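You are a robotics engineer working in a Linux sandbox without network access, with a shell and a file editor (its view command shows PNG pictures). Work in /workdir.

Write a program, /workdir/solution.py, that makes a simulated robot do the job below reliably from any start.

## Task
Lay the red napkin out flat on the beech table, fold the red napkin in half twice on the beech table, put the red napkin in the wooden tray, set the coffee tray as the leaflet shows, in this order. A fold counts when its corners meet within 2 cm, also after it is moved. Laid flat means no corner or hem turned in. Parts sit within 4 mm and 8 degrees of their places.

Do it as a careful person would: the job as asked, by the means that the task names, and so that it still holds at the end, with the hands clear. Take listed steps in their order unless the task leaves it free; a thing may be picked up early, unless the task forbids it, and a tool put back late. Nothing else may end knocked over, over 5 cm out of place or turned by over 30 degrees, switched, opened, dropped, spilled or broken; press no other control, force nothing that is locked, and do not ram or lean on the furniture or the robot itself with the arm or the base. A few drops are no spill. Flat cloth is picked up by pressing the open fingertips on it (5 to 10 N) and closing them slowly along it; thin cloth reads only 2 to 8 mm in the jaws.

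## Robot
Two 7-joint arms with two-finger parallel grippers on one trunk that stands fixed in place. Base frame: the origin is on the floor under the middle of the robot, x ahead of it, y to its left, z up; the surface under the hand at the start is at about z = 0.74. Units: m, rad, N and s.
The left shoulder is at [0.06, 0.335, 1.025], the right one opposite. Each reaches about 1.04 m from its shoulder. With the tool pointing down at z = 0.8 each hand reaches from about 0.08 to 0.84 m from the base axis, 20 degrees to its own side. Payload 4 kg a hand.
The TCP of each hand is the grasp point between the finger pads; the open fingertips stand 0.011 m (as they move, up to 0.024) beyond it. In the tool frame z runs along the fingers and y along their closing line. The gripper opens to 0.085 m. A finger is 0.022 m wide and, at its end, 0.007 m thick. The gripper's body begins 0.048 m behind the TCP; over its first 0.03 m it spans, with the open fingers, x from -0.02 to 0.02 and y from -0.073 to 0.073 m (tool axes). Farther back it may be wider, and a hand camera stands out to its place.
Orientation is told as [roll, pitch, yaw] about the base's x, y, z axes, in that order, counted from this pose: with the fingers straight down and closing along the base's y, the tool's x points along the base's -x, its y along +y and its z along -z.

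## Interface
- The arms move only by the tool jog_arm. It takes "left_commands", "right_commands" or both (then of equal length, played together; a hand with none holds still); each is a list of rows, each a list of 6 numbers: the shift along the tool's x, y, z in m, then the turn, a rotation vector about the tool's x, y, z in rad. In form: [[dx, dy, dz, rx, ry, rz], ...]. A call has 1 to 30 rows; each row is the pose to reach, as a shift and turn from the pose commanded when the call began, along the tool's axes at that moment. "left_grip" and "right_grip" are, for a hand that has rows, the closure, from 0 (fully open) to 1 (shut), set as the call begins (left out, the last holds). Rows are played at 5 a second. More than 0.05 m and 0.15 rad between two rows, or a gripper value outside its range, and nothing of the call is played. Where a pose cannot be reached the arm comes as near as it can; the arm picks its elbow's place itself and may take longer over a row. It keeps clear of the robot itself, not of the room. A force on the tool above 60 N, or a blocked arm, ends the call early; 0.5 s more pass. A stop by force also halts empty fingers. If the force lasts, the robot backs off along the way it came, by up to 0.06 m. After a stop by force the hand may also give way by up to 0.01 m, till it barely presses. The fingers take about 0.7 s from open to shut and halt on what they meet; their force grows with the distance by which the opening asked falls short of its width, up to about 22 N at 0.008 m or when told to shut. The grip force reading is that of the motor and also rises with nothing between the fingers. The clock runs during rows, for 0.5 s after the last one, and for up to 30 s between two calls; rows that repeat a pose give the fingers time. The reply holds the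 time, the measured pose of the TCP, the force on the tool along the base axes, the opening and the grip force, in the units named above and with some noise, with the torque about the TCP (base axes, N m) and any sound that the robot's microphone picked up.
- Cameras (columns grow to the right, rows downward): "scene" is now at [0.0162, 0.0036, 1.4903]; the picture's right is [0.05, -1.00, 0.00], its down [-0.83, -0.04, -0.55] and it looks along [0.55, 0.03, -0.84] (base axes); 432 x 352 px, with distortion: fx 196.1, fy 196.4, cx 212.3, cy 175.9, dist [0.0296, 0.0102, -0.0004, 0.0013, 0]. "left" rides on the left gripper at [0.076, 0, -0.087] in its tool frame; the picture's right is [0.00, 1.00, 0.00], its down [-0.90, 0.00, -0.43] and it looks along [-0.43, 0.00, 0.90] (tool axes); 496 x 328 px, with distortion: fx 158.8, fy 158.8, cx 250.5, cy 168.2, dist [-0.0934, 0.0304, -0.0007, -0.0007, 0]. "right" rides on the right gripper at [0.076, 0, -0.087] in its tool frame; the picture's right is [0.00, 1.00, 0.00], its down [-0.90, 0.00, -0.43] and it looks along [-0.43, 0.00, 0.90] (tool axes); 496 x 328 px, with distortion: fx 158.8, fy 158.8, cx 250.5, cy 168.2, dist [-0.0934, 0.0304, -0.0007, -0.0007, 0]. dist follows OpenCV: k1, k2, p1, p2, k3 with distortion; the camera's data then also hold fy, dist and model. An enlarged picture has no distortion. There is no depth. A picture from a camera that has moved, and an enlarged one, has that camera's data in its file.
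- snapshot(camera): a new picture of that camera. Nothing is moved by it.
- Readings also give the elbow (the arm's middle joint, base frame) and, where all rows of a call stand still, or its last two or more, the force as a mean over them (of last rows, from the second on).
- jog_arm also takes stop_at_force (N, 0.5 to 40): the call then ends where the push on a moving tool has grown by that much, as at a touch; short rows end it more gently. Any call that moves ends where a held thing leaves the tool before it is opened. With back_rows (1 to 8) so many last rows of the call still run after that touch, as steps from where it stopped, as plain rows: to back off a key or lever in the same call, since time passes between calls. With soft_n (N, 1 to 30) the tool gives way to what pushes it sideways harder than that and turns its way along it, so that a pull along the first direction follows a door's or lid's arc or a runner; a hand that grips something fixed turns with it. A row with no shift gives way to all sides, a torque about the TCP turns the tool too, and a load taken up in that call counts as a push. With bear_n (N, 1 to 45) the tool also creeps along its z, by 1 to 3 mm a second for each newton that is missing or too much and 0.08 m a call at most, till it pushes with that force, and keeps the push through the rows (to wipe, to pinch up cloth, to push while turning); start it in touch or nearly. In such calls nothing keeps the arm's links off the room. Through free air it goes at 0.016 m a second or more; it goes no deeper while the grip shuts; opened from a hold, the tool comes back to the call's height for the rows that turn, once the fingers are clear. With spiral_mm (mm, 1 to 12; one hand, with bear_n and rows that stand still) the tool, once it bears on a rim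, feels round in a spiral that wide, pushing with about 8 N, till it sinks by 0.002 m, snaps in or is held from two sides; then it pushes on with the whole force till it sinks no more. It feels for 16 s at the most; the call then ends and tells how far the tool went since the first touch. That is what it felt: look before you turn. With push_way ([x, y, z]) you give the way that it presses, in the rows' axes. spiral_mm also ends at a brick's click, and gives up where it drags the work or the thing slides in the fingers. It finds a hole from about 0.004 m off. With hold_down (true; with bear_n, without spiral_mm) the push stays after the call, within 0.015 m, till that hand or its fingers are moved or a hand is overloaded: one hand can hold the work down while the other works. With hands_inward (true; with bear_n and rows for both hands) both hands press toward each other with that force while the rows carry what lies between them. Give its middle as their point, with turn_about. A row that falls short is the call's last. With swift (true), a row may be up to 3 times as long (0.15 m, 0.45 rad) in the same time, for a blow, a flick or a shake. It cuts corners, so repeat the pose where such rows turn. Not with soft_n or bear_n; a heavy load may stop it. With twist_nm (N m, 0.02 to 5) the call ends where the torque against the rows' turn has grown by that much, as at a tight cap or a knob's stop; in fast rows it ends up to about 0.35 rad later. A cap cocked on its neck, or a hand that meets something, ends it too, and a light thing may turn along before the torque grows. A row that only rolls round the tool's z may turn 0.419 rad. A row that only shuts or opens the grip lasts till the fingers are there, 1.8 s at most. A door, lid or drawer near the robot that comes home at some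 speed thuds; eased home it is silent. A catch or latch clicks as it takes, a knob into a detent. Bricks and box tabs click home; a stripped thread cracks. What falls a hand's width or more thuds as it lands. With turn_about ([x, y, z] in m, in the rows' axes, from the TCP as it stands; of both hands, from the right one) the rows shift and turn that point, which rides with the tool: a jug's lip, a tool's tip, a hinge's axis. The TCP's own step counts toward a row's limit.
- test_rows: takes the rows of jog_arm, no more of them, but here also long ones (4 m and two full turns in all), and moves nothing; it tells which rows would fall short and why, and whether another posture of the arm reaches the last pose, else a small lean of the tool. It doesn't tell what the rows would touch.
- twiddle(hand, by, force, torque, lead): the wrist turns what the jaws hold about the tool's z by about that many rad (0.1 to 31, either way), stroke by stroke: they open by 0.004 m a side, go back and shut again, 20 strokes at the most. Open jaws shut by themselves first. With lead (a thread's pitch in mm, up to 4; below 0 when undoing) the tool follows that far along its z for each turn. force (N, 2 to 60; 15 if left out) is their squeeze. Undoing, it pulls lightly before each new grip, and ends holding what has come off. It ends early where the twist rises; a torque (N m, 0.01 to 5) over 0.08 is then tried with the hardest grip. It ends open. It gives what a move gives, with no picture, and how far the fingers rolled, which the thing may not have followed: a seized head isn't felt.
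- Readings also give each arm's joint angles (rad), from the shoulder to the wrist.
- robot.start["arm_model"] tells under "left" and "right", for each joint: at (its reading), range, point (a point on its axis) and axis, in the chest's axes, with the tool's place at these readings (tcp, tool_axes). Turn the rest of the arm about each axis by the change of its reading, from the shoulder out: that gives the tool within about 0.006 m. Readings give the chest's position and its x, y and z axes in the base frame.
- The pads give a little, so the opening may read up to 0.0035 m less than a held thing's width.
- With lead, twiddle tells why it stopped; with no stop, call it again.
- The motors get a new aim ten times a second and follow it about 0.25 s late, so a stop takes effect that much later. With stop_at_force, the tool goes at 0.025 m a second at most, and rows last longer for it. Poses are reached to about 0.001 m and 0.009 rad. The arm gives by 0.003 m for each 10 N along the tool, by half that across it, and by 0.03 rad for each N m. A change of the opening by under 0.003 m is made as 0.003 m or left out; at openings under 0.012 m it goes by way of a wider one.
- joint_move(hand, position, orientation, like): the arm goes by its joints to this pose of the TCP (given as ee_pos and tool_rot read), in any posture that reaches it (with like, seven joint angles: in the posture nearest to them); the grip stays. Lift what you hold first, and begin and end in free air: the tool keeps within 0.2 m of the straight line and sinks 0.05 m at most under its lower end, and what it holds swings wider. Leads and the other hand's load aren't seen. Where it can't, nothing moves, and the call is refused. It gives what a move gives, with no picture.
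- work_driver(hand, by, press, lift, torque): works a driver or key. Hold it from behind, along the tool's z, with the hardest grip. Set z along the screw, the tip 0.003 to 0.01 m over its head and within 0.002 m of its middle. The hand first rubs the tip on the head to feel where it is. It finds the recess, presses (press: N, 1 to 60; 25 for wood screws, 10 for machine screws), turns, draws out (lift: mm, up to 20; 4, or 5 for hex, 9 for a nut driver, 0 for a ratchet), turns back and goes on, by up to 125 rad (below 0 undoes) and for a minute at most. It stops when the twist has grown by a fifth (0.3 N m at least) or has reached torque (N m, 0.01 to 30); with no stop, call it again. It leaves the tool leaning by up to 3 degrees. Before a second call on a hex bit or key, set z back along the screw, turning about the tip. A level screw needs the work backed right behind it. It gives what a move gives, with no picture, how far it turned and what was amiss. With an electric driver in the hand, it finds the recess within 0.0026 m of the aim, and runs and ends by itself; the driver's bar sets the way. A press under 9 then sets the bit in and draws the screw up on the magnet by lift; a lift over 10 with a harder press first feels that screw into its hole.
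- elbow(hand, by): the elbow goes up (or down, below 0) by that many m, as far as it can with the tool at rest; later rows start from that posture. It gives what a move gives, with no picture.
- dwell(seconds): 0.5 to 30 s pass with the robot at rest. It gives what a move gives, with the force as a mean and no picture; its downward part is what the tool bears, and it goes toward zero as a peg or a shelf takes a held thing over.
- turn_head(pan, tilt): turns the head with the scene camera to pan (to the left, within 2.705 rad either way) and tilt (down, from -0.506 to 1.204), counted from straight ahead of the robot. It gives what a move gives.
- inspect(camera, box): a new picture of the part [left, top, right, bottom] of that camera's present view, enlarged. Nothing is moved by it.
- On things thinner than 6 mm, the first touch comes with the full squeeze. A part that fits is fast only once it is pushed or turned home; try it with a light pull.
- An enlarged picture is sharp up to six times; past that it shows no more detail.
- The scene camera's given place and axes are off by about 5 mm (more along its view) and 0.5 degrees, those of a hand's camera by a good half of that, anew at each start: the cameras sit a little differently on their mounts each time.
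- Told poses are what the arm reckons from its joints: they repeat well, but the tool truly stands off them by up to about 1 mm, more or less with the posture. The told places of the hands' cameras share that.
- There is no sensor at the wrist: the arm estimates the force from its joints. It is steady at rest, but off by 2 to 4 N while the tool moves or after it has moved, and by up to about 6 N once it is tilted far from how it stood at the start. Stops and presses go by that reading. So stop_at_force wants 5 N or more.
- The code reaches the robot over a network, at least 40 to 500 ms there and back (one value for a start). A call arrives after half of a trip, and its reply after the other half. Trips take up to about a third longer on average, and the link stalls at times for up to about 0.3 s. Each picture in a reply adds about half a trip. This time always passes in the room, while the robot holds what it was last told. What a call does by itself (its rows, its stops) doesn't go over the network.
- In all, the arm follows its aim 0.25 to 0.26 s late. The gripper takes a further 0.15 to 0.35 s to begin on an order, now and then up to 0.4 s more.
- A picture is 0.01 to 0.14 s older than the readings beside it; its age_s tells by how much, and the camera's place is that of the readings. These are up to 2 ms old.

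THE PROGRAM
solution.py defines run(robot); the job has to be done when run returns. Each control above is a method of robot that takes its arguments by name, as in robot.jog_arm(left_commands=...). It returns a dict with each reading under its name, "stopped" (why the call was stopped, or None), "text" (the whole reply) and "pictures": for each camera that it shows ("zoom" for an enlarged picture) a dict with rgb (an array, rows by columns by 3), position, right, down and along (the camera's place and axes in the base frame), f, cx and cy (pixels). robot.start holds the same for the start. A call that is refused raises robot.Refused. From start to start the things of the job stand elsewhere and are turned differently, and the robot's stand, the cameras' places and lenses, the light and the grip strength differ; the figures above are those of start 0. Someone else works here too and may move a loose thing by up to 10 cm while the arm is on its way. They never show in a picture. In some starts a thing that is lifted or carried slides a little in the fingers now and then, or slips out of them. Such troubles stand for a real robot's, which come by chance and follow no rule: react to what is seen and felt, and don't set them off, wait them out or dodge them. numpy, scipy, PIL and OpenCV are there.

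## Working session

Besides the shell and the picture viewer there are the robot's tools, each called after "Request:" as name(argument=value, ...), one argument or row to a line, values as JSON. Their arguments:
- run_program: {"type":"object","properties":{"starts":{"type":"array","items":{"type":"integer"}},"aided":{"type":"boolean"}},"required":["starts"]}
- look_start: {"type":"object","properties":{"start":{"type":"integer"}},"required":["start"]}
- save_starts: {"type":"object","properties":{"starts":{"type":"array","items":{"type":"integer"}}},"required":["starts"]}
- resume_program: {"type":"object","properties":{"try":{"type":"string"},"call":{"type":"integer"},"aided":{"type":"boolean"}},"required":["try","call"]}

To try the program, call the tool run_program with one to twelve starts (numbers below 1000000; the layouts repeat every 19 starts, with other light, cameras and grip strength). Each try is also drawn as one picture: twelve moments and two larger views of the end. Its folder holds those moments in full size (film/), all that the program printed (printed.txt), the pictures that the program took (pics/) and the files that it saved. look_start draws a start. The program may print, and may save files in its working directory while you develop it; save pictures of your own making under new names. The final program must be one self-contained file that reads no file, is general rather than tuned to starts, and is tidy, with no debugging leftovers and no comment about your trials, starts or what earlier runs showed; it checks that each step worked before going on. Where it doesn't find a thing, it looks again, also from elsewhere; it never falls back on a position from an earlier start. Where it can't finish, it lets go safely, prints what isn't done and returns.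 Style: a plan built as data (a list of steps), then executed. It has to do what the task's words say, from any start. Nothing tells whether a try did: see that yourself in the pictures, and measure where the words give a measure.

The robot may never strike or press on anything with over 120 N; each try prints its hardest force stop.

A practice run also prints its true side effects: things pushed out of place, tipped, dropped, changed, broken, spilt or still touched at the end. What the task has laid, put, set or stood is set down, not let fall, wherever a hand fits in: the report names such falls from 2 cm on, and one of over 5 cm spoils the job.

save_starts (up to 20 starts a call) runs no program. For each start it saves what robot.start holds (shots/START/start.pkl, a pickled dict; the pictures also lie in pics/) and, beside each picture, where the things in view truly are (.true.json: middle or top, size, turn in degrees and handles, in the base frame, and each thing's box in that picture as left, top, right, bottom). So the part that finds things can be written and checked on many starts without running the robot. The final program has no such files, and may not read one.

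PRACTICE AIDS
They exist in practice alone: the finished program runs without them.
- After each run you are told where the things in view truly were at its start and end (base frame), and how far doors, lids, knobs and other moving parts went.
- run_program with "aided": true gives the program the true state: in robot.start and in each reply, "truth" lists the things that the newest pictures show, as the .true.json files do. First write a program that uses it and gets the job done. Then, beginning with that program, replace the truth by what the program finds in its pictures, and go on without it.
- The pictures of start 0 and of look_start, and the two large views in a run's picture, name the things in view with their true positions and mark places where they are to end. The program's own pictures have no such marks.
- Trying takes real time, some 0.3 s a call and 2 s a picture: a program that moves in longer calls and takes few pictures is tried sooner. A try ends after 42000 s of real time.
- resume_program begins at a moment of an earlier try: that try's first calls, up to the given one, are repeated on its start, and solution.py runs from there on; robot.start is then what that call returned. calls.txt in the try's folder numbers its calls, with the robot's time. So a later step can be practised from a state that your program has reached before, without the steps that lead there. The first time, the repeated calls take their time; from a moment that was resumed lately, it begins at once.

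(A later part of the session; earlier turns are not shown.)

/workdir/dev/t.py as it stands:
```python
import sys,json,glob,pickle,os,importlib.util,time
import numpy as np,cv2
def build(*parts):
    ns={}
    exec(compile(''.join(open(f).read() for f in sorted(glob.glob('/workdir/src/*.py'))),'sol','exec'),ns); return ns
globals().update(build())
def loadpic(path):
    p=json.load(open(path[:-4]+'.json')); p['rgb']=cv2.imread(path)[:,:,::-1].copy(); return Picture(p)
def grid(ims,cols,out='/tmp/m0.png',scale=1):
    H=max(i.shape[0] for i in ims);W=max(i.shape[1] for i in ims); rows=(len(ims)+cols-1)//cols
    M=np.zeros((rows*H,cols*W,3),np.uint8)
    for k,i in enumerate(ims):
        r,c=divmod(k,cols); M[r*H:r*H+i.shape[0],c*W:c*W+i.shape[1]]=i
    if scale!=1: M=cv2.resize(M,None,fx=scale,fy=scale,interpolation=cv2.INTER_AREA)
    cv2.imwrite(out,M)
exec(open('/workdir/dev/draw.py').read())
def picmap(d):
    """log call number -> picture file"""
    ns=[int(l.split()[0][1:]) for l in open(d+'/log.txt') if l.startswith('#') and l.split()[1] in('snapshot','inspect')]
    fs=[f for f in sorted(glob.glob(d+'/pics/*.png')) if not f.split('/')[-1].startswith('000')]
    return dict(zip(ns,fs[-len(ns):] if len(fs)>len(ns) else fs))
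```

```bash
cd /workdir; cat dev/cyc.py; echo; cat dev/tops.py; echo; python3 dev/cyc.py 033 2>&1 | cut -c1-220 | head -230
```

```text
import sys,re,glob
run=sys.argv[1]
ss=sys.argv[2].split(',') if len(sys.argv)>2 else [d.split('start')[1] for d in sorted(glob.glob(f'runs/{run}_start*'))]
for s in ss:
    print('==',s); out=''; on=False
    for l in open(f'runs/{run}_start{s}/log.txt'):
        if l.startswith('LOOK'):
            if out: print(out)
            w=l.split(); out='%s c%s a%s k%d '%(w[1],w[3],w[7][1:4],l.count('([')); on=False; first=True
        elif l.startswith('TRUE') and out and first: out+='op%s '%l.split()[2]; first=False
        elif l.startswith('PLAN'): w=l.split(); out+='%s w%s t%s '%('BC' if w[4]=='True' else '',w[6],w[8])
        elif l.startswith('TAKE'): out+='+'.join(re.findall(r"\('(\w+)'",l))
        elif l.startswith('NEAR'): out+=' NOTNEAR' if 'False' in l else ''
        elif l.startswith(('STEP','FAILED')): out+=' ['+l.strip()+']'
        elif l.startswith('#') and 'jog' in l and out:
            g=[round(1000*float(x),1) for x in re.findall(r'gap ([-\d.]+)',l)]
            F=re.findall(r'F\[(.*?)\]',l); P=[eval(x) for x in re.findall(r'[LR] (\[.*?\])',l)]
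            st=re.search(r' t [\d.]+ (.*?) ?[LR] \[',l).group(1).strip()[:20]
            if "_grip': 1.0" in l: on=True; out+=' |%s%s'%('SMOOTH' if 'swift' in l else '',g); on='swift' not in l
            elif on and "_grip': 0." in l: on=False
            elif on and 'bear_n' not in l:
                sp=round(sum((a-b)**2 for a,b in zip(*P))**.5,3) if len(P)==2 else ''
                out+=' |%s%s %s%s'%('STR ' if 'stop_at' in l else '',sp,g,(' !'+st) if st else '')
        elif l.startswith('     [') and 'reach' in l: out+=' [reach]'
    print(out.replace(', ',','))

import sys,cv2,numpy as np,glob,os,re
# tops.py run scale tags  starts
run,sc=sys.argv[1],float(sys.argv[2]); tags=sys.argv[3].split(','); starts=sys.argv[4].split(',') if len(sys.argv)>4 else [d.split('start')[1] for d in sorted(glob.glob(f'runs/{run}_start*'))]
S=int(320*sc);Hh=int(266*sc)
M=np.zeros((len(starts)*Hh,len(tags)*S,3),np.uint8)
for r,s in enumerate(starts):
    for c,t in enumerate(tags):
        f=f'runs/{run}_start{s}/top_{t}.png'
        if t.startswith('z'):
            z=sorted(glob.glob(f'runs/{run}_start{s}/pics/*_zoom.png')); k=int(t[1:]); f=z[k] if k<len(z) else ''
        if not os.path.exists(f): continue
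        im=cv2.imread(f); k=min(S/im.shape[1],Hh/im.shape[0]); im=cv2.resize(im,None,fx=k,fy=k,interpolation=cv2.INTER_AREA)[:Hh,:S]
        cv2.putText(im,f'{s}:{t}',(2,12),0,0.45,(0,255,0),1)
        M[r*Hh:r*Hh+im.shape[0],c*S:c*S+im.shape[1]]=im
cv2.imwrite('/tmp/m0.png',M)

== 39
01 c19 a.26 k1 op0.25  w1 t-1.14 corner+hem NOTNEAR
02 c24 a.26 k1 op0.25  w1 t-1.10 corner+fold NOTNEAR
03 c29 a.26 k1 op0.25  w1 t-1.20 corner+fold |[2.7, 2.7] |0.157 [2.7, 2.7] |STR 0.288 [3.1, 3.1] !stopped in row 2 (ri |0.278 [2.7, 3.1]
04 c43 a.42 k2 op0.41  w1 t-.11 hem+corner |[5.9, 11.7] |0.238 [2.0, 11.7] |STR 0.291 [2.0, 11.7] |0.29 [2.0, 11.7]
05 c58 a.53 k3 op0.52 BC w-1 t0.42 corner+corner |[3.1, 2.3] |0.253 [2.0, 2.3] |STR 0.267 [2.0, 2.3] |0.264 [2.0, 2.3] [reach]
06 c72 a.92 k3 op0.91 fold+fold |SMOOTH[0.0, 0.0]fold+fold |SMOOTH[0.0, 0.0]
07 c88 a.96 k3 op0.95 BC w1 t-1.55 corner+corner |[2.0, 2.0] |0.259 [2.0, 2.0] |0.259 [2.0, 2.0]
08 c102 a.98 k3 op0.97 fold+fold |SMOOTH[0.0, 0.0]fold+fold |SMOOTH[0.0, 0.0]
09 c118 a.01 k4 op1.0 
10 c119 a.01 k4 op1.0 fold+fold |[2.0, 2.3] |0.265 [2.0, 2.0]
11 c130 a.52 k4 op0.49 
12 c131 a.52 k4 op0.49 fold |[2.7] | [2.7] |SMOOTH[0.0] |SMOOTH[0.0]
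13 c159 a.26 k1 op0.28 
14 c160 a.26 k1 op0.28  w1 t0.74 fold+fold |[2.7, 6.6] |0.12 [2.7, 6.2] |STR 0.147 [2.7, 6.2] !stopped in row 1 (ri |0.143 [2.7, 6.2]
15 c175 a.29 k1 op0.29  w1 t0.23 fold+fold |[4.3, 2.7] |0.187 [2.3, 2.7] |STR 0.233 [2.3, 2.3] !stopped in row 2 (le |0.224 [2.3, 2.3]
16 c189 a.35 k1 op0.34  w1 t-.47 corner+hem |[2.7, 3.1] |0.206 [2.0, 3.1] |STR 0.291 [2.0, 3.1] |0.291 [2.0, 3.1]
17 c203 a.60 k2 op0.58  |[5.9] | [5.9] |[1.6] | [1.6] | [1.6] | [1.6] |STR  [1.6] |STR  [1.6] |[12.9] | [12.9] | [12.9] | [12.9] |STR  [12.9] |STR  [12.9] !stopped in row 5 (ri
== 40
01 c20 a.20 k1 op0.21  w1 t0.00 fold |[2.7] | [2.7] | [2.7]
02 c32 a.31 k1 op0.31  w1 t1.38 fold+corner |[4.0, 2.4] |0.156 [3.6, 2.4] |STR 0.228 [3.6, 2.4] !stopped in row 2 (ri |0.22 [3.6, 2.4]
03 c46 a.58 k1 op0.56 BC w-1 t-.75 corner+hem |[2.4, 2.0] |0.218 [2.4, 2.0] |STR 0.23 [2.4, 2.0] !stopped in row 1 (ri |0.22 [2.4, 2.0]
04 c60 a.84 k2 op0.84 BC w1 t-1.49 corner+corner |[2.0, 2.4] |0.212 [2.0, 2.4] |STR 0.232 [2.0, 2.4] |0.234 [2.0, 2.4]
05 c75 a.97 k3 op0.98 fold+fold |SMOOTH[0.0, 0.0] NOTNEAR
06 c80 a.97 k3 op0.98 fold+fold |SMOOTH[0.0, 0.0] NOTNEAR
07 c85 a.97 k3 op0.98 BC w1 t1.54 corner+corner |[2.4, 9.2] |0.207 [2.4, 8.8] |STR 0.223 [2.4, 8.8] |0.224 [2.4, 8.8]
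08 c99 a.97 k2 op0.98 fold+fold |SMOOTH[0.0, 0.0]fold+fold |SMOOTH[0.0, 0.0] NOTNEAR
09 c110 a.98 k3 op1.0 fold+fold |SMOOTH[0.0, 0.0] NOTNEAR
10 c115 a.98 k3 op1.0 BC w1 t1.45 corner+corner |[2.4, 2.4] |0.247 [2.0, 2.0] |STR 0.255 [2.0, 2.0] !stopped in row 1 (le |0.251 [2.0, 2.0]
11 c130 a.83 k3 op0.8 fold+fold |SMOOTH[0.0, 0.0]
12 c138 a.83 k4 op0.81 BC w-1 t-.02 corner+corner |[2.0, 2.4] |0.267 [2.0, 2.4] |0.265 [2.0, 2.4]
13 c151 a.97 k4 op0.97 fold+fold |SMOOTH[0.0, 0.0]fold+fold |SMOOTH[0.0, 0.0]
14 c167 a.99 k4 op0.98 
15 c168 a.99 k4 op0.98 fold+fold |[2.0, 2.7] |0.265 [2.0, 2.0]
16 c179 a.51 k4 op0.52 
17 c180 a.51 k4 op0.52 fold |[8.4] | [3.2] |SMOOTH[0.0] |SMOOTH[0.0]
18 c205 a.26 k0 op0.27 
19 c209 a.26 k0 op0.27 fold |[8.0] | [2.7] |SMOOTH[0.0]
22 c233 a.43 k0 op0.26  |[6.0] | [6.0] |[1.6] | [1.6] | [1.6] | [1.6] |STR  [1.6] |STR  [1.6] |[12.8] | [12.8] | [12.8] | [12.8] |STR  [12.8] |STR  [12.8] !stopped in row 5 (ri
== 43
01 c20 a.25 k0 op0.24  w1 t-1.15 fold+fold |[3.6, 9.6] |0.152 [3.2, 1.6] |STR 0.267 [3.6, 1.6] !stopped in row 2 (le |0.256 [3.2, 1.6]
02 c35 a.74 k3 op0.72 BC w-1 t0.57 corner+corner |[2.0, 2.4] |0.253 [2.0, 2.4] |STR 0.264 [2.0, 2.4] |0.264 [2.0, 2.4]
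03 c49 a.97 k4 op0.95 fold+fold |SMOOTH[0.0, 0.0]fold+fold |SMOOTH[0.0, 0.0]
04 c65 a.98 k2 op0.99 BC w1 t-.05 corner+corner |[2.7, 4.0] |0.263 [2.4, 2.0] |0.262 [2.4, 2.0]
05 c78 a.98 k3 op0.97 fold+fold |SMOOTH[0.0, 0.0]fold+fold |SMOOTH[0.0, 0.0]
06 c94 a.99 k3 op0.97 
07 c95 a.99 k3 op0.97 fold+fold |[3.2, 5.2] |0.262 [2.0, 2.0] |0.261 [2.0, 2.0]
08 c107 a.51 k1 op0.5 
09 c108 a.51 k1 op0.5 fold |[2.7] | [2.4] |SMOOTH[0.0] |SMOOTH[0.0]
10 c131 a.26 k1 op0.27 
11 c135 a.26 k1 op0.27 fold |[7.2] | [3.6] |SMOOTH[0.0]
14 c159 a.27 k0 op0.28  w1 t-.07 fold+fold |[4.0, 0.0]
16 c174 a.26 k0 op0.27  w1 t0.00 hem |[5.6] | [5.2] | [5.2]
17 c186 a.25 k1 op0.25  w1 t0.00 fold |[2.7] | [2.7] | [2.7]
18 c198 a.27 k2 op0.27  w1 t0.78 fold+corner |[7.2, 2.0] |0.138 [3.6, 2.0] |STR 0.269 [3.6, 2.0] !stopped in row 2 (ri |0.262 [3.2, 2.0]
19 c212 a.56 k1 op0.56 BC w-1 t-1.04 corner+hem |[2.7, 4.0] |0.19 [2.0, 3.6] |STR 0.197 [2.0, 3.6] !stopped in row 1 (le |0.185 [2.0, 3.6]
20 c226 a.85 k3 op0.84  |[6.0] | [6.0] |[1.2] | [1.2] | [1.2] | [1.2] |STR  [1.2] |STR  [1.2] |[12.8] | [12.8] | [12.8] | [12.8] |STR  [12.8] |STR  [12.8]
== 44
01 c19 a.22 k1 op0.23  w1 t-1.29 fold+fold |[3.9, 6.6] |0.146 [3.1, 3.5] |STR 0.197 [3.1, 3.5] !stopped in row 1 (ri |0.191 [3.1, 3.5]
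02 c33 a.30 k1 op0.3  w1 t0.66 fold+fold |[2.3, 3.1] |0.148 [2.3, 3.1] |STR 0.177 [2.7, 3.1] !stopped in row 1 (le |0.172 [2.7, 2.7]
03 c47 a.37 k0 op0.36  w1 t0.45 fold+hem NOTNEAR
04 c51 a.37 k0 op0.36  w1 t0.41 fold+hem NOTNEAR
05 c55 a.37 k0 op0.36  w1 t0.03 fold+hem |[3.1, 2.0] |0.192 [3.1, 2.0] |STR 0.235 [3.1, 2.0] !stopped in row 2 (le |0.227 [3.1, 2.0]
06 c69 a.37 k1 op0.35  w1 t0.00 fold |[6.6] | [2.7] | [2.7]
07 c81 a.25 k0 op0.25  w1 t1.38 fold+fold |[2.7, 3.1] |0.188 [2.7, 3.1] |STR 0.227 [2.7, 3.1] !stopped in row 2 (le |0.217 [2.7, 3.1]
08 c95 a.28 k0 op0.27  w1 t-.03 fold+hem NOTNEAR
09 c99 a.28 k0 op0.27  w1 t0.16 fold+fold NOTNEAR
10 c103 a.28 k0 op0.27  w1 t0.02 fold+fold |[2.3, 8.6] |0.151 [2.0, 5.1] |STR 0.187 [2.0, 5.1] !stopped in row 1 (le |0.179 [2.0, 4.3]
11 c117 a.33 k2 op0.31  w1 t-.24 hem+corner |[10.5, 2.7] |0.229 [10.5, 2.3] |STR 0.281 [10.5, 2.7] !stopped in row 1 (ri |0.275 [10.5, 2.7]
12 c132 a.43 k2 op0.41  w1 t0.00 corner |[3.1] | [3.1] | [3.1]
13 c144 a.36 k2 op0.36  w1 t-1.55 hem+corner |[3.5, 2.3] |0.196 [3.1, 2.3] |STR 0.215 [2.7, 2.3] !stopped in row 1 (ri |0.208 [2.7, 2.3]
14 c158 a.64 k2 op0.64 BC w1 t0.46 corner+corner |[2.3, 2.3] |0.265 [2.3, 2.3] |0.267 [2.3, 2.3]
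15 c172 a.44 k1 op0.44  |[5.9] | [5.9] |[1.6] | [1.6] | [1.6] | [1.6] |STR  [1.6] |STR  [1.6]
== 46
01 c20 a.19 k0 op0.18  w1 t-1.34 fold+fold NOTNEAR
02 c25 a.19 k0 op0.18  w1 t1.63 fold+fold NOTNEAR
03 c29 a.19 k0 op0.18  w1 t-1.34 fold+fold |[4.8, 6.4] |0.134 [4.8, 5.9] |STR 0.142 [4.8, 5.9] !stopped in row 1 (ri |0.134 [4.8, 5.5]
04 c43 a.48 k1 op0.46  w1 t1.02 hem+corner |[4.8, 4.0] |0.21 [4.8, 2.0] |STR 0.234 [4.8, 2.0] !stopped in row 1 (ri |0.227 [4.8, 2.0]
05 c57 a.37 k2 op0.34  w1 t-.68 corner+fold |[2.0, 2.9] |0.174 [2.0, 3.3] |STR 0.187 [2.0, 2.9] !stopped in row 1 (ri |0.182 [2.0, 2.9]
06 c71 a.48 k1 op0.46  w1 t0.00 hem |[2.0] | [2.0] | [2.0]
07 c83 a.28 k2 op0.29  w1 t1.40 corner+fold |[2.9, 8.4] |0.212 [2.4, 7.9] |STR 0.229 [2.9, 7.9] !stopped in row 1 (ri |0.221 [2.4, 7.9]
08 c97 a.63 k1 op0.61 BC w-1 t-.08 corner+hem |[2.4, 2.4] |0.204 [2.4, 2.0] |STR 0.215 [2.4, 2.4] !stopped in row 1 (ri |0.202 [2.4, 2.0]
09 c111 a.94 k2 op0.91 fold+fold |SMOOTH[0.0, 0.0]fold+fold |SMOOTH[0.0, 0.0]
10 c127 a.96 k3 op0.93 fold+fold |SMOOTH[0.0, 0.0]fold+fold |SMOOTH[0.0, 0.0]
11 c143 a.00 k3 op0.97 
12 c144 a.00 k3 op0.97 fold+fold |[2.0, 2.0] |0.264 [2.0, 2.0] |0.261 [2.0, 2.0]
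13 c156 a.51 k1 op0.5 
14 c157 a.51 k1 op0.5 fold |[2.4] | [2.4] |SMOOTH[0.0] |SMOOTH[0.0]
15 c185 a.29 k1 op0.28 
16 c186 a.29 k1 op0.28  w1 t0.74 corner+hem |[2.0, 3.3] |0.139 [2.0, 3.3] |STR 0.168 [2.0, 3.5] !stopped in row 1 (le |0.163 [2.0, 3.3]
17 c201 a.34 k1 op0.33  |[5.9] | [5.9] |[3.5] | [3.5] | [3.5] | [3.5] |STR  [3.5] |STR  [3.5] |[12.8] | [0.0] !stopped in row 4 (ri |[12.8] | [12.8] | [12.8] | [12.8] |STR  [12.8] |STR  [12.8]
== 47
01 c19 a.23 k1 op0.22  w1 t1.75 hem+corner NOTNEAR
02 c23 a.23 k1 op0.22  w1 t-1.37 corner+fold NOTNEAR
03 c28 a.23 k1 op0.22  w1 t1.78 fold+corner |[2.7, 3.2] |0.187 [2.7, 2.7] |STR 0.23 [2.7, 2.7] !stopped in row 2 (le |0.22 [2.7, 2.7]
04 c43 a.25 k1 op0.23  w1 t-.19 fold+corner NOTNEAR
05 c49 a.25 k1 op0.23  w1 t-.09 fold+corner NOTNEAR
06 c55 a.25 k1 op0.23  w1 t0.14 hem+hem |[4.1, 3.6] |0.164 [3.6, 2.4] |STR 0.186 [3.6, 2.4] !stopped in row 1 (ri |0.176 [3.6, 2.4]
07 c69 a.25 k0 op0.24  w1 t-.05 fold+hem NOTNEAR
08 c73 a.25 k0 op0.24  w1 t-.06 fold+fold |[4.8, 4.8] |0.155 [4.1, 2.7] |STR 0.202 [2.0, 2.7] !stopped in row 1 (ri |0.196 [2.0, 2.7]
09 c87 a.50 k2 op0.48  w1 t0.00 corner |[3.2] | [2.0] | [2.0]
10 c99 a.39 k1 op0.39 BC w1 t-1.24 corner+hem |[2.4, 3.2] |0.141 [2.4, 2.7] |STR 0.151 [2.4, 2.4] !stopped in row 1 (ri |0.143 [2.4, 2.4]
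11 c113 a.83 k3 op0.8 BC w1 t-1.57 corner+corner |[2.0, 2.0] |0.256 [2.0, 2.0] |STR 0.263 [2.0, 2.0] |0.265 [2.0, 2.0]
12 c127 a.02 k3 op0.97 fold+fold |SMOOTH[0.0, 0.0]fold+fold |SMOOTH[0.0, 0.0]
13 c143 a.97 k4 op0.92 fold+fold |SMOOTH[0.0, 0.0]fold+fold |SMOOTH[0.0, 0.0]
14 c159 a.02 k4 op0.97 
15 c160 a.02 k4 op0.97 fold+fold |[2.0, 2.4] |0.263 [2.0, 2.0] |0.259 [2.0, 2.0]
16 c172 a.53 k1 op0.52 
17 c173 a.53 k1 op0.52 BC w1 t-.06 corner+hem |[3.6, 3.6] |0.219 [3.6, 3.2] |STR 0.228 [3.2, 3.6] !stopped in row 1 (le |0.225 [3.2, 3.2]
18 c187 a.50 k2 op0.49 BC w-1 t0.04 hem+corner |[5.6, 4.4] |0.183 [4.8, 2.4] |STR 0.205 [3.6, 2.4] !stopped in row 1 (le |0.189 [3.2, 2.4]
19 c202 a.47 k3 op0.45 BC w1 t0.16 hem+corner |[3.6, 7.1] |0.168 [3.2, 3.6] |STR 0.176 [3.2, 3.6] !stopped in row 1 (le |0.167 [3.2, 3.6]
20 c216 a.45 k2 op0.43  |[6.0] | [6.0] [reach] |[1.5] | [1.5] | [1.5] | [1.5] |STR  [1.5] |STR  [1.5] |[12.8] | [12.8] | [12.8] | [12.8] |STR  [12.8] |STR  [12.8] !stopped in row 5 (ri
== 48
01 c19 a.22 k0 op0.22  w1 t-1.03 fold+hem NOTNEAR
02 c24 a.22 k0 op0.22  w1 t-1.14 hem+fold NOTNEAR
03 c29 a.22 k0 op0.22  w1 t-1.21 fold+fold |[7.2, 7.2] |0.154 [2.7, 4.4] |STR 0.159 [2.4, 4.0] !stopped in row 1 (ri |0.155 [2.4, 4.0]
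04 c43 a.21 k1 op0.2  w1 t-.08 fold+fold |[6.0, 8.0] |0.153 [4.0, 4.0] |STR 0.156 [3.2, 4.0] !stopped in row 1 (ri |0.153 [3.2, 4.0]
05 c57 a.34 k0 op0.33  w1 t0.41 fold+hem |[4.0, 4.8] |0.192 [4.0, 2.4] |STR 0.233 [4.4, 2.4] !stopped in row 1 (le |0.227 [4.0, 2.4]
06 c71 a.39 k0 op0.35  w1 t0.00 fold |[2.7] | [2.7] | [2.7]
07 c83 a.25 k1 op0.25  w1 t-1.50 hem+corner |[2.7, 4.0] |0.199 [2.7, 3.6] |STR 0.269 [2.7, 3.6] !stopped in row 2 (le |0.26 [2.7, 3.6]
08 c98 a.38 k1 op0.36  w1 t-.73 corner+fold NOTNEAR
09 c103 a.38 k1 op0.36  w1 t-.71 corner+fold NOTNEAR
10 c108 a.38 k1 op0.36  w1 t-.55 corner+fold |[3.6, 3.6] |0.178 [3.2, 3.6] |STR 0.191 [2.4, 3.6] !stopped in row 1 (le |0.187 [2.0, 3.6]
11 c122 a.43 k1 op0.41  w1 t-.18 corner+fold |[2.7, 2.4] |0.186 [2.7, 2.4] |STR 0.2 [2.7, 2.4] !stopped in row 1 (ri |0.19 [2.7, 2.4]
12 c136 a.40 k2 op0.38  w1 t0.00 corner NOTNEAR
13 c140 a.40 k2 op0.38  w1 t-.88 hem+corner NOTNEAR
14 c145 a.40 k2 op0.38  w1 t0.54 fold+hem |[3.2, 2.7] |0.178 [3.2, 2.7] |STR 0.256 [3.2, 2.7] !stopped in row 2 (le |0.25 [2.7, 2.7]
15 c159 a.43 k1 op0.43  w1 t-.15 hem+corner |[2.4, 2.0] |0.213 [2.4, 2.0] |STR 0.296 [0.4, 2.0] !stopped in row 2 (le | [0.4] | [2.0]
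16 c174 a.34 k0 op0.37  w1 t-1.39 hem+fold |[4.0, 2.7] |0.149 [3.6, 2.4] |STR 0.176 [4.0, 3.6] !stopped in row 1 (le |0.169 [3.6, 2.4]
17 c188 a.36 k1 op0.34 BC w-1 t-.51 hem+corner |[2.7, 4.8] |0.192 [2.7, 2.0] |STR 0.208 [2.7, 2.0] !stopped in row 1 (le |0.196 [2.7, 2.0]
18 c202 a.86 k2 op0.85 BC w1 t1.45 corner+hem |[2.4, 2.7] |0.221 [2.4, 2.7] |STR 0.234 [2.4, 2.7] !stopped in row 1 (ri |0.224 [2.4, 2.7]
19 c217 a.90 k3 op0.89  |[6.0] | [6.0] |[3.2] | [3.2] | [3.2] | [3.2] |STR  [3.2] |STR  [3.2] |[12.8] | [12.8] | [12.8] | [12.8] |STR  [12.8] |STR  [12.8] !stopped in row 4 (ri
== 50
01 c19 a.23 k0 op0.22  w1 t-1.23 fold+fold |[2.3, 3.5] |0.133 [2.3, 3.1] |STR 0.183 [2.3, 3.5] !stopped in row 1 (le |0.177 [2.3, 3.1]
02 c33 a.40 k1 op0.38 BC w-1 t0.37 hem+corner |[1.6, 3.5] |0.183 [1.6, 3.5] |STR 0.201 [1.6, 3.5] !stopped in row 1 (ri |0.185 [1.6, 3.5]
03 c47 a.83 k2 op0.8 BC w1 t-.06 corner+hem |[2.3, 2.7] |0.14 [2.0, 2.7] |STR 0.152 [2.3, 2.7] !stopped in row 1 (ri |0.145 [2.0, 2.7]
04 c61 a.81 k3 op0.78 BC w1 t-1.60 corner+corner |[2.3, 2.3] |0.261 [2.0, 2.3] |0.258 [2.0, 2.3]
05 c74 a.99 k2 op0.96 fold+fold |SMOOTH[0.0, 0.0]fold+fold |SMOOTH[0.0, 0.0] NOTNEAR
06 c85 a.88 k2 op0.89 BC w1 t-1.59 hem+corner |[2.3, 2.3] |0.174 [2.3, 2.3] |STR 0.199 [2.3, 2.3] !stopped in row 1 (ri |0.19 [2.3, 2.3]
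07 c99 a.85 k2 op0.82 BC w1 t1.47 corner+corner |[2.0, 2.3] |0.254 [2.0, 2.3] |STR 0.262 [2.0, 2.3] |0.263 [2.0, 2.3]
08 c113 a.00 k2 op0.96 fold+fold |SMOOTH[0.0, 0.0]fold+fold |SMOOTH[0.0, 0.0]
09 c129 a.93 k3 op0.91 fold+fold |SMOOTH[0.0, 0.0]fold+fold |SMOOTH[0.0, 0.0] [reach]
10 c145 a.00 k2 op0.98 BC w1 t1.52 corner+hem |[2.3, 3.9] |0.211 [2.3, 2.0] |STR 0.222 [2.3, 2.0] !stopped in row 1 (le |0.22 [2.3, 2.0]
11 c159 a.95 k2 op0.92 fold+fold |SMOOTH[0.0, 0.0] NOTNEAR
12 c164 a.95 k2 op0.92 BC w1 t-1.34 corner+corner |[2.3, 2.0] |0.244 [2.3, 2.0] |STR 0.261 [2.3, 2.0] |0.262 [2.3, 2.0]
13 c178 a.98 k2 op0.93 fold+fold |SMOOTH[0.0, 0.0]fold+fold |SMOOTH[0.0, 0.0] NOTNEAR
14 c189 a.99 k2 op0.95 fold+fold |SMOOTH[0.0, 0.0]fold+fold |SMOOTH[0.0, 0.0] NOTNEAR
15 c201 a.99 k2 op0.97  |[5.9] | [5.9] |[3.5] | [3.5] | [3.5] | [3.5] |STR  [3.5] |STR  [3.5] |[12.9] | [12.9] | [12.9] | [12.9] |STR  [12.9] |STR  [12.9] !stopped in row 5 (ri
== 51
01 c19 a.24 k1 op0.24  w1 t-1.31 corner+fold NOTNEAR
02 c24 a.24 k1 op0.24  w1 t-1.30 corner+fold NOTNEAR
03 c29 a.24 k1 op0.24  w1 t-1.28 corner+fold |[3.1, 3.6] |0.149 [3.1, 3.1] |STR 0.235 [3.1, 3.6] !stopped in row 2 (ri |0.231 [3.1, 3.1]
04 c43 a.71 k2 op0.67 BC w-1 t-.82 corner+hem |[2.1, 2.3] |0.194 [2.1, 2.3] |STR 0.201 [2.1, 2.3] !stopped in row 1 (le |0.186 [2.1, 2.3]
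05 c57 a.89 k4 op0.87 BC w1 t1.65 corner+corner |[2.1, 2.1] |0.23 [2.1, 2.1] |STR 0.262 [2.1, 2.1] |0.264 [2.1, 2.1]
06 c71 a.88 k3 op0.86 BC w-1 t-.17 corner+corner |[3.6, 2.1] |0.269 [2.3, 2.1] |STR 0.277 [2.3, 2.1] |0.262 [2.3, 2.1]
07 c85 a.97 k4 op0.95 fold+fold |SMOOTH[0.0, 0.0]fold+fold |SMOOTH[0.0, 0.0]
08 c101 a.00 k4 op0.98 
09 c102 a.00 k4 op0.98 fold+fold |[2.1, 2.1] |0.265 [2.1, 2.1]
10 c113 a.52 k1 op0.5 
11 c114 a.52 k1 op0.5 fold |[9.6] | [8.8] |SMOOTH[0.0] |SMOOTH[0.0]
12 c142 a.26 k1 op0.27 
13 c143 a.26 k1 op0.27  w1 t0.49 fold+fold |[3.6, 7.3] |0.127 [3.6, 2.9] |STR 0.137 [2.9, 2.9] !stopped in row 1 (le |0.131 [2.9, 2.9]
14 c157 a.27 k1 op0.26  w1 t0.36 fold+corner |[3.1, 2.9] |0.152 [2.9, 2.3] |STR 0.246 [2.9, 2.3] !stopped in row 2 (ri |0.237 [2.3, 2.3]
15 c171 a.55 k1 op0.53 BC w-1 t0.55 hem+corner |[6.5, 2.3] |0.189 [2.3, 2.3] |STR 0.209 [2.3, 2.3] !stopped in row 1 (ri |0.192 [2.3, 2.1]
16 c185 a.83 k3 op0.81 BC w-1 t-1.39 corner+corner |[4.7, 2.1] |0.266 [2.1, 2.1] |STR 0.275 [2.1, 2.1] |0.262 [2.3, 2.1]
17 c199 a.92 k4 op0.89 fold+fold |SMOOTH[0.0, 0.0]fold+fold |SMOOTH[0.0, 0.0]
18 c215 a.72 k2 op0.77  |[6.0] | [6.0] |[1.6] | [1.6] | [1.6] | [1.6] |STR  [1.6] |STR  [1.6] |[12.7] | [12.7] | [12.7] | [12.7] |STR  [12.7] |STR  [12.7]
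== 53
01 c19 a.25 k1 op0.24  w1 t-1.31 corner+fold NOTNEAR
02 c24 a.25 k1 op0.24  w1 t-1.29 corner+fold NOTNEAR
03 c29 a.25 k1 op0.24  w1 t-1.02 corner+fold |[2.3, 3.6] |0.182 [2.3, 3.6] |STR 0.195 [2.3, 3.9] !stopped in row 1 (ri |0.186 [2.1, 3.6]
04 c43 a.29 k1 op0.28  w1 t-.09 corner+fold |[2.9, 2.1] |0.179 [2.9, 2.1] |STR 0.192 [2.9, 2.1] !stopped in row 1 (ri |0.186 [2.9, 2.1]
05 c57 a.42 k1 op0.41  w1 t1.17 hem+corner |[2.3, 2.3] |0.149 [2.3, 2.3] |STR 0.234 [2.3, 3.1] !stopped in row 2 (ri |0.228 [2.3, 2.9]
06 c72 a.35 k0 op0.35  w1 t0.00 fold |[2.9] | [2.9] | [2.9]
07 c84 a.42 k1 op0.42 BC w1 t1.30 hem+corner |[9.6, 2.1] |0.141 [9.1, 2.1] |STR 0.17 [8.8, 2.1] !stopped in row 1 (ri |0.164 [8.8, 2.1]
08 c98 a.94 k3 op0.92 fold+fold |SMOOTH[0.0, 0.0]fold+fold |SMOOTH[0.0, 0.0]
09 c114 a.97 k4 op0.94 
10 c115 a.97 k4 op0.94 fold+fold |[2.1, 2.1] |0.257 [2.1, 2.1]
11 c126 a.51 k3 op0.49 
12 c127 a.51 k3 op0.49 fold |[2.9] | [2.9] |SMOOTH[0.0] |SMOOTH[0.0]
13 c150 a.28 k2 op0.26 
14 c151 a.28 k2 op0.26  w1 t0.69 fold+corner NOTNEAR
15 c155 a.28 k2 op0.26  w1 t0.68 fold+corner NOTNEAR
16 c159 a.28 k2 op0.26  w1 t0.65 fold+corner |[3.1, 3.1] |0.136 [3.6, 3.1] |STR 0.146 [2.9, 3.6] !stopped in row 1 (le |0.141 [2.9, 3.1]
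17 c173 a.23 k1 op0.22  w1 t0.00 corner NOTNEAR
18 c177 a.23 k1 op0.22  w1 t0.00 corner NOTNEAR
19 c181 a.23 k1 op0.22  w1 t0.00 corner |[3.6] | [3.6] | [3.6]
20 c193 a.26 k1 op0.24  w1 t0.85 fold+corner NOTNEAR
21 c197 a.26 k1 op0.24  w1 t0.00 corner |[4.4] | [3.9] | [3.9]
22 c209 a.21 k0 op0.22  w1 t0.00 fold |[3.1] | [2.9] | [2.9]
23 c221 a.21 k0 op0.2  |[6.0] | [6.0] |[1.3] | [1.3] | [1.3] | [1.3] |STR  [1.3] |STR  [1.3] !stopped in row 5 (ri |[12.7] | [12.7] | [12.7] | [12.7] |STR  [12.7] |STR  [12.7] !stopped in row 5 (ri
== 54
01 c19 a.26 k0 op0.25  w1 t-1.32 fold+fold |[2.8, 6.0] |0.186 [2.8, 3.2] |STR 0.242 [2.8, 3.2] !stopped in row 2 (ri |0.235 [2.8, 3.2]
02 c33 a.28 k1 op0.26  w1 t-.14 hem+fold NOTNEAR
03 c38 a.28 k1 op0.26  w1 t-.13 hem+fold NOTNEAR
04 c43 a.28 k1 op0.26  w1 t-.13 hem+fold |[4.0, 2.4] |0.171 [3.6, 2.4] |STR 0.216 [4.0, 2.4] !stopped in row 2 (ri |0.209 [2.8, 2.4]
05 c57 a.29 k0 op0.28  w1 t-.06 fold+fold NOTNEAR
06 c61 a.29 k0 op0.28  w1 t0.08 fold+fold |[3.6, 8.0] |0.137 [3.6, 3.2] |STR 0.154 [3.6, 3.2] !stopped in row 1 (ri |0.147 [3.6, 3.2]
07 c75 a.30 k0 op0.28  w1 t0.00 fold |[3.6] | [3.2] | [3.2]
08 c87 a.28 k0 op0.26  w1 t1.57 fold+hem |[3.6, 9.2] |0.131 [3.2, 2.4] |STR 0.175 [4.0, 2.4] !stopped in row 1 (le |0.166 [3.6, 2.4]
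09 c101 a.41 k1 op0.4  w1 t1.13 fold+corner |[2.8, 2.4] |0.202 [2.8, 2.4] |STR 0.29 [2.8, 2.4] |0.291 [2.8, 2.4]
10 c116 a.43 k0 op0.4  w1 t-.32 hem+fold |[5.2, 2.0] |0.229 [2.0, 2.0] |STR 0.275 [2.0, 2.0] !stopped in row 1 (le |0.267 [2.0, 2.0]
11 c130 a.52 k1 op0.48  w1 t0.00 fold NOTNEAR
12 c134 a.52 k1 op0.48  w1 t0.61 fold+corner |[2.8, 2.4] |0.214 [2.8, 2.4] |STR 0.286 [2.8, 2.8] |0.291 [2.8, 2.8]
13 c148 a.39 k1 op0.36  w1 t0.02 corner+hem NOTNEAR
14 c152 a.39 k2 op0.36  w1 t0.14 corner+fold |[6.8, 2.4] |0.167 [6.0, 2.4] |STR 0.191 [5.6, 2.4] !stopped in row 1 (ri |0.184 [5.6, 2.4]
15 c166 a.54 k2 op0.51 BC w-1 t-1.03 corner+corner |[4.4, 4.4] |0.252 [2.0, 2.0] |STR 0.278 [2.0, 2.0] |0.262 [2.0, 2.0]
16 c180 a.86 k1 op0.83 BC w1 t-1.45 corner+hem |[4.4, 6.0] |0.196 [2.0, 2.0] |STR 0.217 [2.0, 2.4] !stopped in row 1 (le |0.214 [2.0, 2.0]
17 c194 a.96 k3 op0.93  |[6.0] | [6.0] |[2.4] | [2.4] | [2.4] | [2.4] |STR  [2.4] |STR  [2.4] !stopped in row 5 (ri |[12.8] | [12.8] | [12.8] | [12.8] |STR  [12.8] |STR  [12.8]
== 55
01 c19 a.25 k0 op0.26  w1 t-1.30 fold+fold |[2.6, 4.5] |0.177 [2.6, 3.8] |STR 0.242 [2.9, 4.5] !stopped in row 2 (le |0.234 [2.6, 4.5]
02 c33 a.38 k3 op0.37 BC w-1 t-.83 corner+corner |[2.6, 4.8] |0.132 [2.6, 1.6] |STR 0.203 [2.6, 1.6] |0.204 [2.6, 1.6]
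03 c47 a.38 k1 op0.39  w1 t-1.40 corner+fold |[1.9, 6.4] |0.184 [1.9, 3.2] |STR 0.213 [1.9, 3.2] !stopped in row 1 (le |0.206 [1.9, 3.2]
04 c62 a.68 k2 op0.68 BC w1 t-1.62 corner+corner |[1.9, 1.9] |0.258 [1.9, 1.9] |STR 0.262 [1.9, 1.9] |0.264 [1.9, 1.9]
05 c76 a.98 k3 op0.99 fold+fold |SMOOTH[0.0, 0.0]fold+fold |SMOOTH[0.0, 0.0]
06 c92 a.99 k4 op1.0 
07 c93 a.99 k4 op1.0 fold+fold |[2.6, 2.6] |0.267 [1.9, 2.6] |0.265 [1.9, 2.6]
08 c105 a.52 k0 op0.54 
09 c106 a.52 k0 op0.54  w1 t-.03 hem+hem |[3.5, 5.1] |0.188 [3.5, 2.6] |STR 0.2 [3.5, 2.6] !stopped in row 1 (le |0.194 [3.5, 2.6]
10 c120 a.48 k3 op0.48  w1 t0.15 hem+corner |[2.6, 1.9] |0.18 [2.6, 1.9] |STR 0.21 [2.6, 1.9] !stopped in row 1 (le |0.207 [2.6, 1.9]
11 c134 a.48 k2 op0.49  w1 t0.50 hem+corner |[5.8, 1.3] |0.202 [2.9, 0.3] !stopped in row 3 (ri |0.201 [2.9, 0.3] | [0.3] | [2.9]
12 c149 a.22 k0 op0.22  w1 t0.00 hem |[3.8] | [3.5] | [2.9]
13 c161 a.32 k1 op0.32  w1 t1.58 hem+corner |[3.5, 1.9] |0.183 [3.2, 1.9] |STR 0.204 [3.2, 1.9] !stopped in row 1 (le |0.2 [3.2, 1.9]
14 c175 a.37 k1 op0.39  w1 t-.03 fold+corner |[2.9, 1.9] |0.2 [2.9, 1.9] |STR 0.201 [2.9, 1.9] !stopped in row 1 (le |0.198 [2.9, 1.9]
15 c190 a.34 k0 op0.37  w1 t-.13 hem+fold |[2.9, 2.9] |0.189 [2.6, 2.9] |STR 0.271 [2.6, 3.2] !stopped in row 2 (le |0.264 [2.6, 3.2]
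16 c205 a.40 k0 op0.41  |[6.1] | [6.1] |[3.2] | [3.2] | [3.2] | [3.2] |STR  [3.2] |STR  [3.2] !stopped in row 5 (ri |[12.8] | [12.8] | [12.8] | [12.8] |STR  [12.8] |STR  [12.8]
```

```bash
cd /workdir; for p in 39:11,12,13 46:13,14,15 51:10,11,12 53:09,11,13 40:16,18,19,20,21,22 43:08,10,11,12,13,14 55:06,08 47:14,16; do s=${p%%:*}; echo "== $s"; for t in $(echo ${p##*:} | tr , ' '); do grep -E -A1 "^(LOOK|INTO) $t " runs/033_start$s/log.txt | sed -E 's/ corners \[.*//; s/call [0-9]+ t [0-9.]+//' | tr '\n' ' ' | cut -c1-290; echo; done; grep -E "^SHORT" runs/033_start$s/log.txt | tr '\n' ' '; echo; done
```

```text
== 39
LOOK 11  area 0.523 hem 0.96 sides [.152,.298,.151,.296] bulge 0.003 blunt [0,3,2,4] TRUE 11 0.49 0.755 [[.371,-.081,.743],[.372,-.078,.752],[.366,.217,.743],[.37,.217,.741]] [3,4,295,295,298,298] 

LOOK 12  area 0.523 hem 0.96 sides [.152,.298,.152,.296] bulge 0.003 blunt [-1,2,2,4] TRUE 12 0.49 0.755 [[.371,-.081,.743],[.372,-.078,.752],[.366,.217,.743],[.37,.217,.741]] [3,4,295,295,298,298] 

LOOK 13  area 0.269 hem 0.25 sides [.139,.17,.158,.144] bulge 0.016 blunt [-5,9,5,3] TRUE 13 0.28 0.775 [[.376,.25,.775],[.391,.282,.762],[.367,.212,.743],[.37,.211,.741]] [3,35,39,39,73,74] 

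SHORT 19.6 SHORT 18.2 SHORT 23.4 
== 46
LOOK 13  area 0.519 hem 0.45 sides [.15,.303,.147,.299] bulge 0.007 blunt [2,3,4,0] TRUE 13 0.5 0.753 [[.362,-.148,.753],[.359,.146,.741],[.361,.15,.741],[.365,-.14,.75]] [4,8,286,290,294,298] 

LOOK 14  area 0.519 hem 0.45 sides [.15,.303,.147,.299] bulge 0.007 blunt [2,2,4,0] TRUE 14 0.5 0.753 [[.362,-.148,.753],[.359,.146,.741],[.361,.15,.741],[.365,-.14,.75]] [4,8,286,290,294,298] 

LOOK 15  area 0.291 hem 0.58 sides [.145,.174,.15,.164] bulge 0.010 blunt [-2,5,6,-4] TRUE 15 0.28 0.759 [[.374,.2,.744],[.358,.147,.741],[.36,.15,.741],[.37,.185,.744]] [3,15,36,39,51,55] 

SHORT 11.5 SHORT 5.6 SHORT 3.8 
== 51
LOOK 10  area 0.521 hem 0.53 sides [.149,.298,.152,.297] bulge 0.007 blunt [-1,4,0,2] TRUE 10 0.5 0.749 [[.411,-.147,.741],[.415,-.143,.741],[.408,.148,.741],[.411,.147,.742]] [3,5,290,291,294,295] 

LOOK 11  area 0.521 hem 0.53 sides [.149,.297,.153,.297] bulge 0.007 blunt [-1,3,0,2] TRUE 11 0.5 0.749 [[.411,-.147,.741],[.415,-.143,.741],[.408,.148,.741],[.411,.147,.742]] [3,5,290,291,294,295] 

LOOK 12  area 0.268 hem 0.38 sides [.139,.162,.159,.152] bulge 0.019 blunt [10,1,10,5] TRUE 12 0.27 0.774 [[.405,.157,.752],[.476,.05,.754],[.404,.165,.741],[.41,.17,.741]] [7,8,13,128,135,136] 

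SHORT 19.5 SHORT 25.7 SHORT 26.6 
== 53
LOOK 09  area 0.970 hem 0.94 sides [.285,.286,.293,.29] bulge 0.005 blunt [-3,0,-2,1] TRUE 09 0.94 0.748 [[.537,.215,.744],[.251,.221,.741],[.25,-.07,.741],[.541,-.072,.741]] [286,287,291,291,404,412] 

LOOK 11  area 0.519 hem 0.89 sides [.153,.287,.158,.287] bulge 0.005 blunt [-2,0,2,5] TRUE 11 0.49 0.759 [[.37,.177,.741],[.366,.185,.744],[.387,-.1,.741],[.46,-.068,.742]] [8,79,261,269,277,285] 

LOOK 13  area 0.281 hem 0.53 sides [.158,.162,.165,.142] bulge 0.011 blunt [2,6,11,7] TRUE 13 0.26 0.781 [[.369,.199,.741],[.364,.211,.742],[.364,.214,.754],[.443,.188,.744]] [3,12,15,74,82,83] 

SHORT -6.6 
== 40
LOOK 16  area 0.513 hem 0.95 sides [.147,.299,.15,.296] bulge 0.006 blunt [-1,3,2,4] TRUE 16 0.52 0.757 [[.316,-.15,.745],[.321,-.146,.754],[.313,.147,.743],[.312,.148,.742]] [1,6,293,294,297,298] 

LOOK 18  area 0.262 hem 0.38 sides [.154,.149,.151,.148] bulge 0.004 blunt [2,4,3,1] TRUE 18 0.27 0.76 [[.307,.139,.745],[.309,.143,.741],[.313,.145,.744],[.313,.146,.742]] [1,4,4,5,8,9] 

LOOK 19  area 0.262 hem 0.36 sides [.154,.149,.151,.148] bulge 0.004 blunt [2,4,2,1] TRUE 19 0.27 0.76 [[.307,.139,.745],[.309,.143,.741],[.313,.145,.744],[.313,.146,.742]] [1,4,4,5,8,9] 

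INTO 20  area 0.439 hem 0.06 sides [.231,.221,.111,.215] bulge 0.089 blunt [14,2,3,-28] TRUE 20 0.26 0.78 [[.287,.364,.749],[.282,.372,.746],[.282,.382,.747],[.287,.347,.747]] [9,10,17,18,25,35] 

INTO 21  area 0.439 hem 0.05 sides [.23,.222,.113,.213] bulge 0.088 blunt [12,3,1,-29] TRUE 21 0.26 0.78 [[.287,.364,.749],[.282,.372,.746],[.282,.382,.747],[.287,.347,.747]] [9,10,17,18,25,35] 

LOOK 22  area 0.439 hem 0.05 sides [.23,.222,.113,.213] bulge 0.088 blunt [12,3,1,-29] TRUE 22 0.26 0.78 [[.287,.364,.749],[.282,.372,.746],[.282,.382,.747],[.287,.347,.747]] [9,10,17,18,25,35] 

SHORT 9.4 SHORT 3.0 SHORT [5.2,2.9] 
== 43
LOOK 08  area 0.519 hem 0.44 sides [.154,.305,.147,.291] bulge 0.005 blunt [4,4,3,-1] TRUE 08 0.5 0.754 [[.352,-.194,.742],[.35,-.186,.741],[.356,.109,.741],[.357,.104,.742]] [5,8,290,295,298,303] 

LOOK 10  area 0.264 hem 0.44 sides [.151,.154,.151,.147] bulge 0.007 blunt [0,2,6,-2] TRUE 10 0.27 0.76 [[.356,.112,.743],[.351,.096,.748],[.355,.103,.741],[.355,.099,.742]] [3,5,8,9,13,16] 

LOOK 11  area 0.264 hem 0.44 sides [.151,.153,.151,.148] bulge 0.007 blunt [0,1,5,-2] TRUE 11 0.27 0.76 [[.356,.112,.743],[.351,.096,.748],[.355,.103,.741],[.355,.099,.742]] [3,5,8,9,13,16] 

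INTO 12  area 0.276 hem 0.32 sides [.143,.176,.164,.145] bulge 0.023 blunt [-2,2,23,3] TRUE 12 0.28 0.764 [[.294,.324,.746],[.308,.335,.749],[.302,.286,.747],[.303,.286,.749]] [1,17,38,39,49,49] 

INTO 13  area 0.276 hem 0.32 sides [.142,.175,.165,.145] bulge 0.022 blunt [-2,2,22,3] TRUE 13 0.28 0.764 [[.294,.324,.746],[.308,.335,.749],[.302,.286,.747],[.303,.286,.749]] [1,17,38,39,49,49] 

LOOK 14  area 0.276 hem 0.32 sides [.142,.175,.165,.145] bulge 0.022 blunt [-2,2,22,3] TRUE 14 0.28 0.764 [[.294,.324,.746],[.308,.335,.749],[.302,.286,.747],[.303,.286,.749]] [1,17,38,39,49,49] 

SHORT 2.8 SHORT [9.1,5.6] 
== 55
LOOK 06  area 0.997 hem 0.95 sides [.289,.294,.296,.295] bulge 0.003 blunt [0,0,5,4] TRUE 06 1.0 0.749 [[.308,.154,.741],[.601,.157,.741],[.607,-.139,.741],[.315,-.14,.749]] [292,293,294,296,412,418] 

LOOK 08  area 0.524 hem 0.45 sides [.151,.307,.149,.298] bulge 0.009 blunt [1,8,4,-1] TRUE 08 0.54 0.755 [[.433,.166,.741],[.418,.157,.741],[.42,-.14,.741],[.423,-.128,.752]] [12,17,285,294,297,306] 


== 47
LOOK 14  area 1.026 hem 0.88 sides [.299,.286,.301,.302] bulge 0.013 blunt [2,-5,0,-1] TRUE 14 0.97 0.756 [[.557,.182,.741],[.541,-.114,.747],[.252,-.1,.742],[.266,.194,.75]] [289,291,294,296,412,415] 

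LOOK 16  area 0.534 hem 0.65 sides [.151,.309,.152,.298] bulge 0.005 blunt [-2,2,7,3] TRUE 16 0.52 0.759 [[.354,.191,.742],[.357,-.106,.741],[.362,-.111,.748],[.363,.184,.748]] [7,11,290,295,297,302] 
```

```bash
cd /workdir; cat dev/zs.py; python3 dev/zs.py 033 4 1.3 39:12 39:13 46:14 46:15 51:11 51:12 53:11 53:13 55:08 47:16 40:18 43:10
```

```text
"""zs.py run cols scale start:tag ... : raw top views (no marks) with true corners"""
import sys; exec(open('/workdir/dev/t.py').read())
import re
def looks(run,s):
    d=f'/workdir/runs/{run}_start{s}'; pm=picmap(d); out={}; L=open(d+'/log.txt').read().split('\n')
    for i,l in enumerate(L):
        if l.startswith('LOOK'):
            w=l.split(); t=L[i+1].split(); out[w[1]]=(pm[int(w[3])],eval(t[4]) if t and t[0]=='TRUE' else None,t[2] if t else '')
    return out
if __name__=='__main__':
    run,cols,sc=sys.argv[1],int(sys.argv[2]),float(sys.argv[3]); ims=[]
    for a in sys.argv[4:]:
        s,tag=a.split(':'); f,C,op=looks(run,s)[tag]; P=loadpic(f); c=np.mean(C,0)[:2] if float(op)>0.7 else None
        if c is None: c=P.position[:2]+P.axes[2,:2]*(0.74-P.position[2])/P.axes[2,2]; c=np.array([0.39,c[1]])
        v=TopView(P,c-0.175,c+0.175,0.001/sc); o=np.clip(v.rgb[...,::-1]-4,0,255).astype(np.uint8).copy()
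        for i,q in enumerate(C): cv2.circle(o,ip(v.pixel(np.array(q[:2]))),2,(0,200,0),-1)
        cv2.putText(o,a+' '+op+' z'+','.join('%d'%(1000*q[2]-740) for q in C),(2,12),0,0.45,(0,0,0),1); ims.append(o)
    grid(ims,cols)
```

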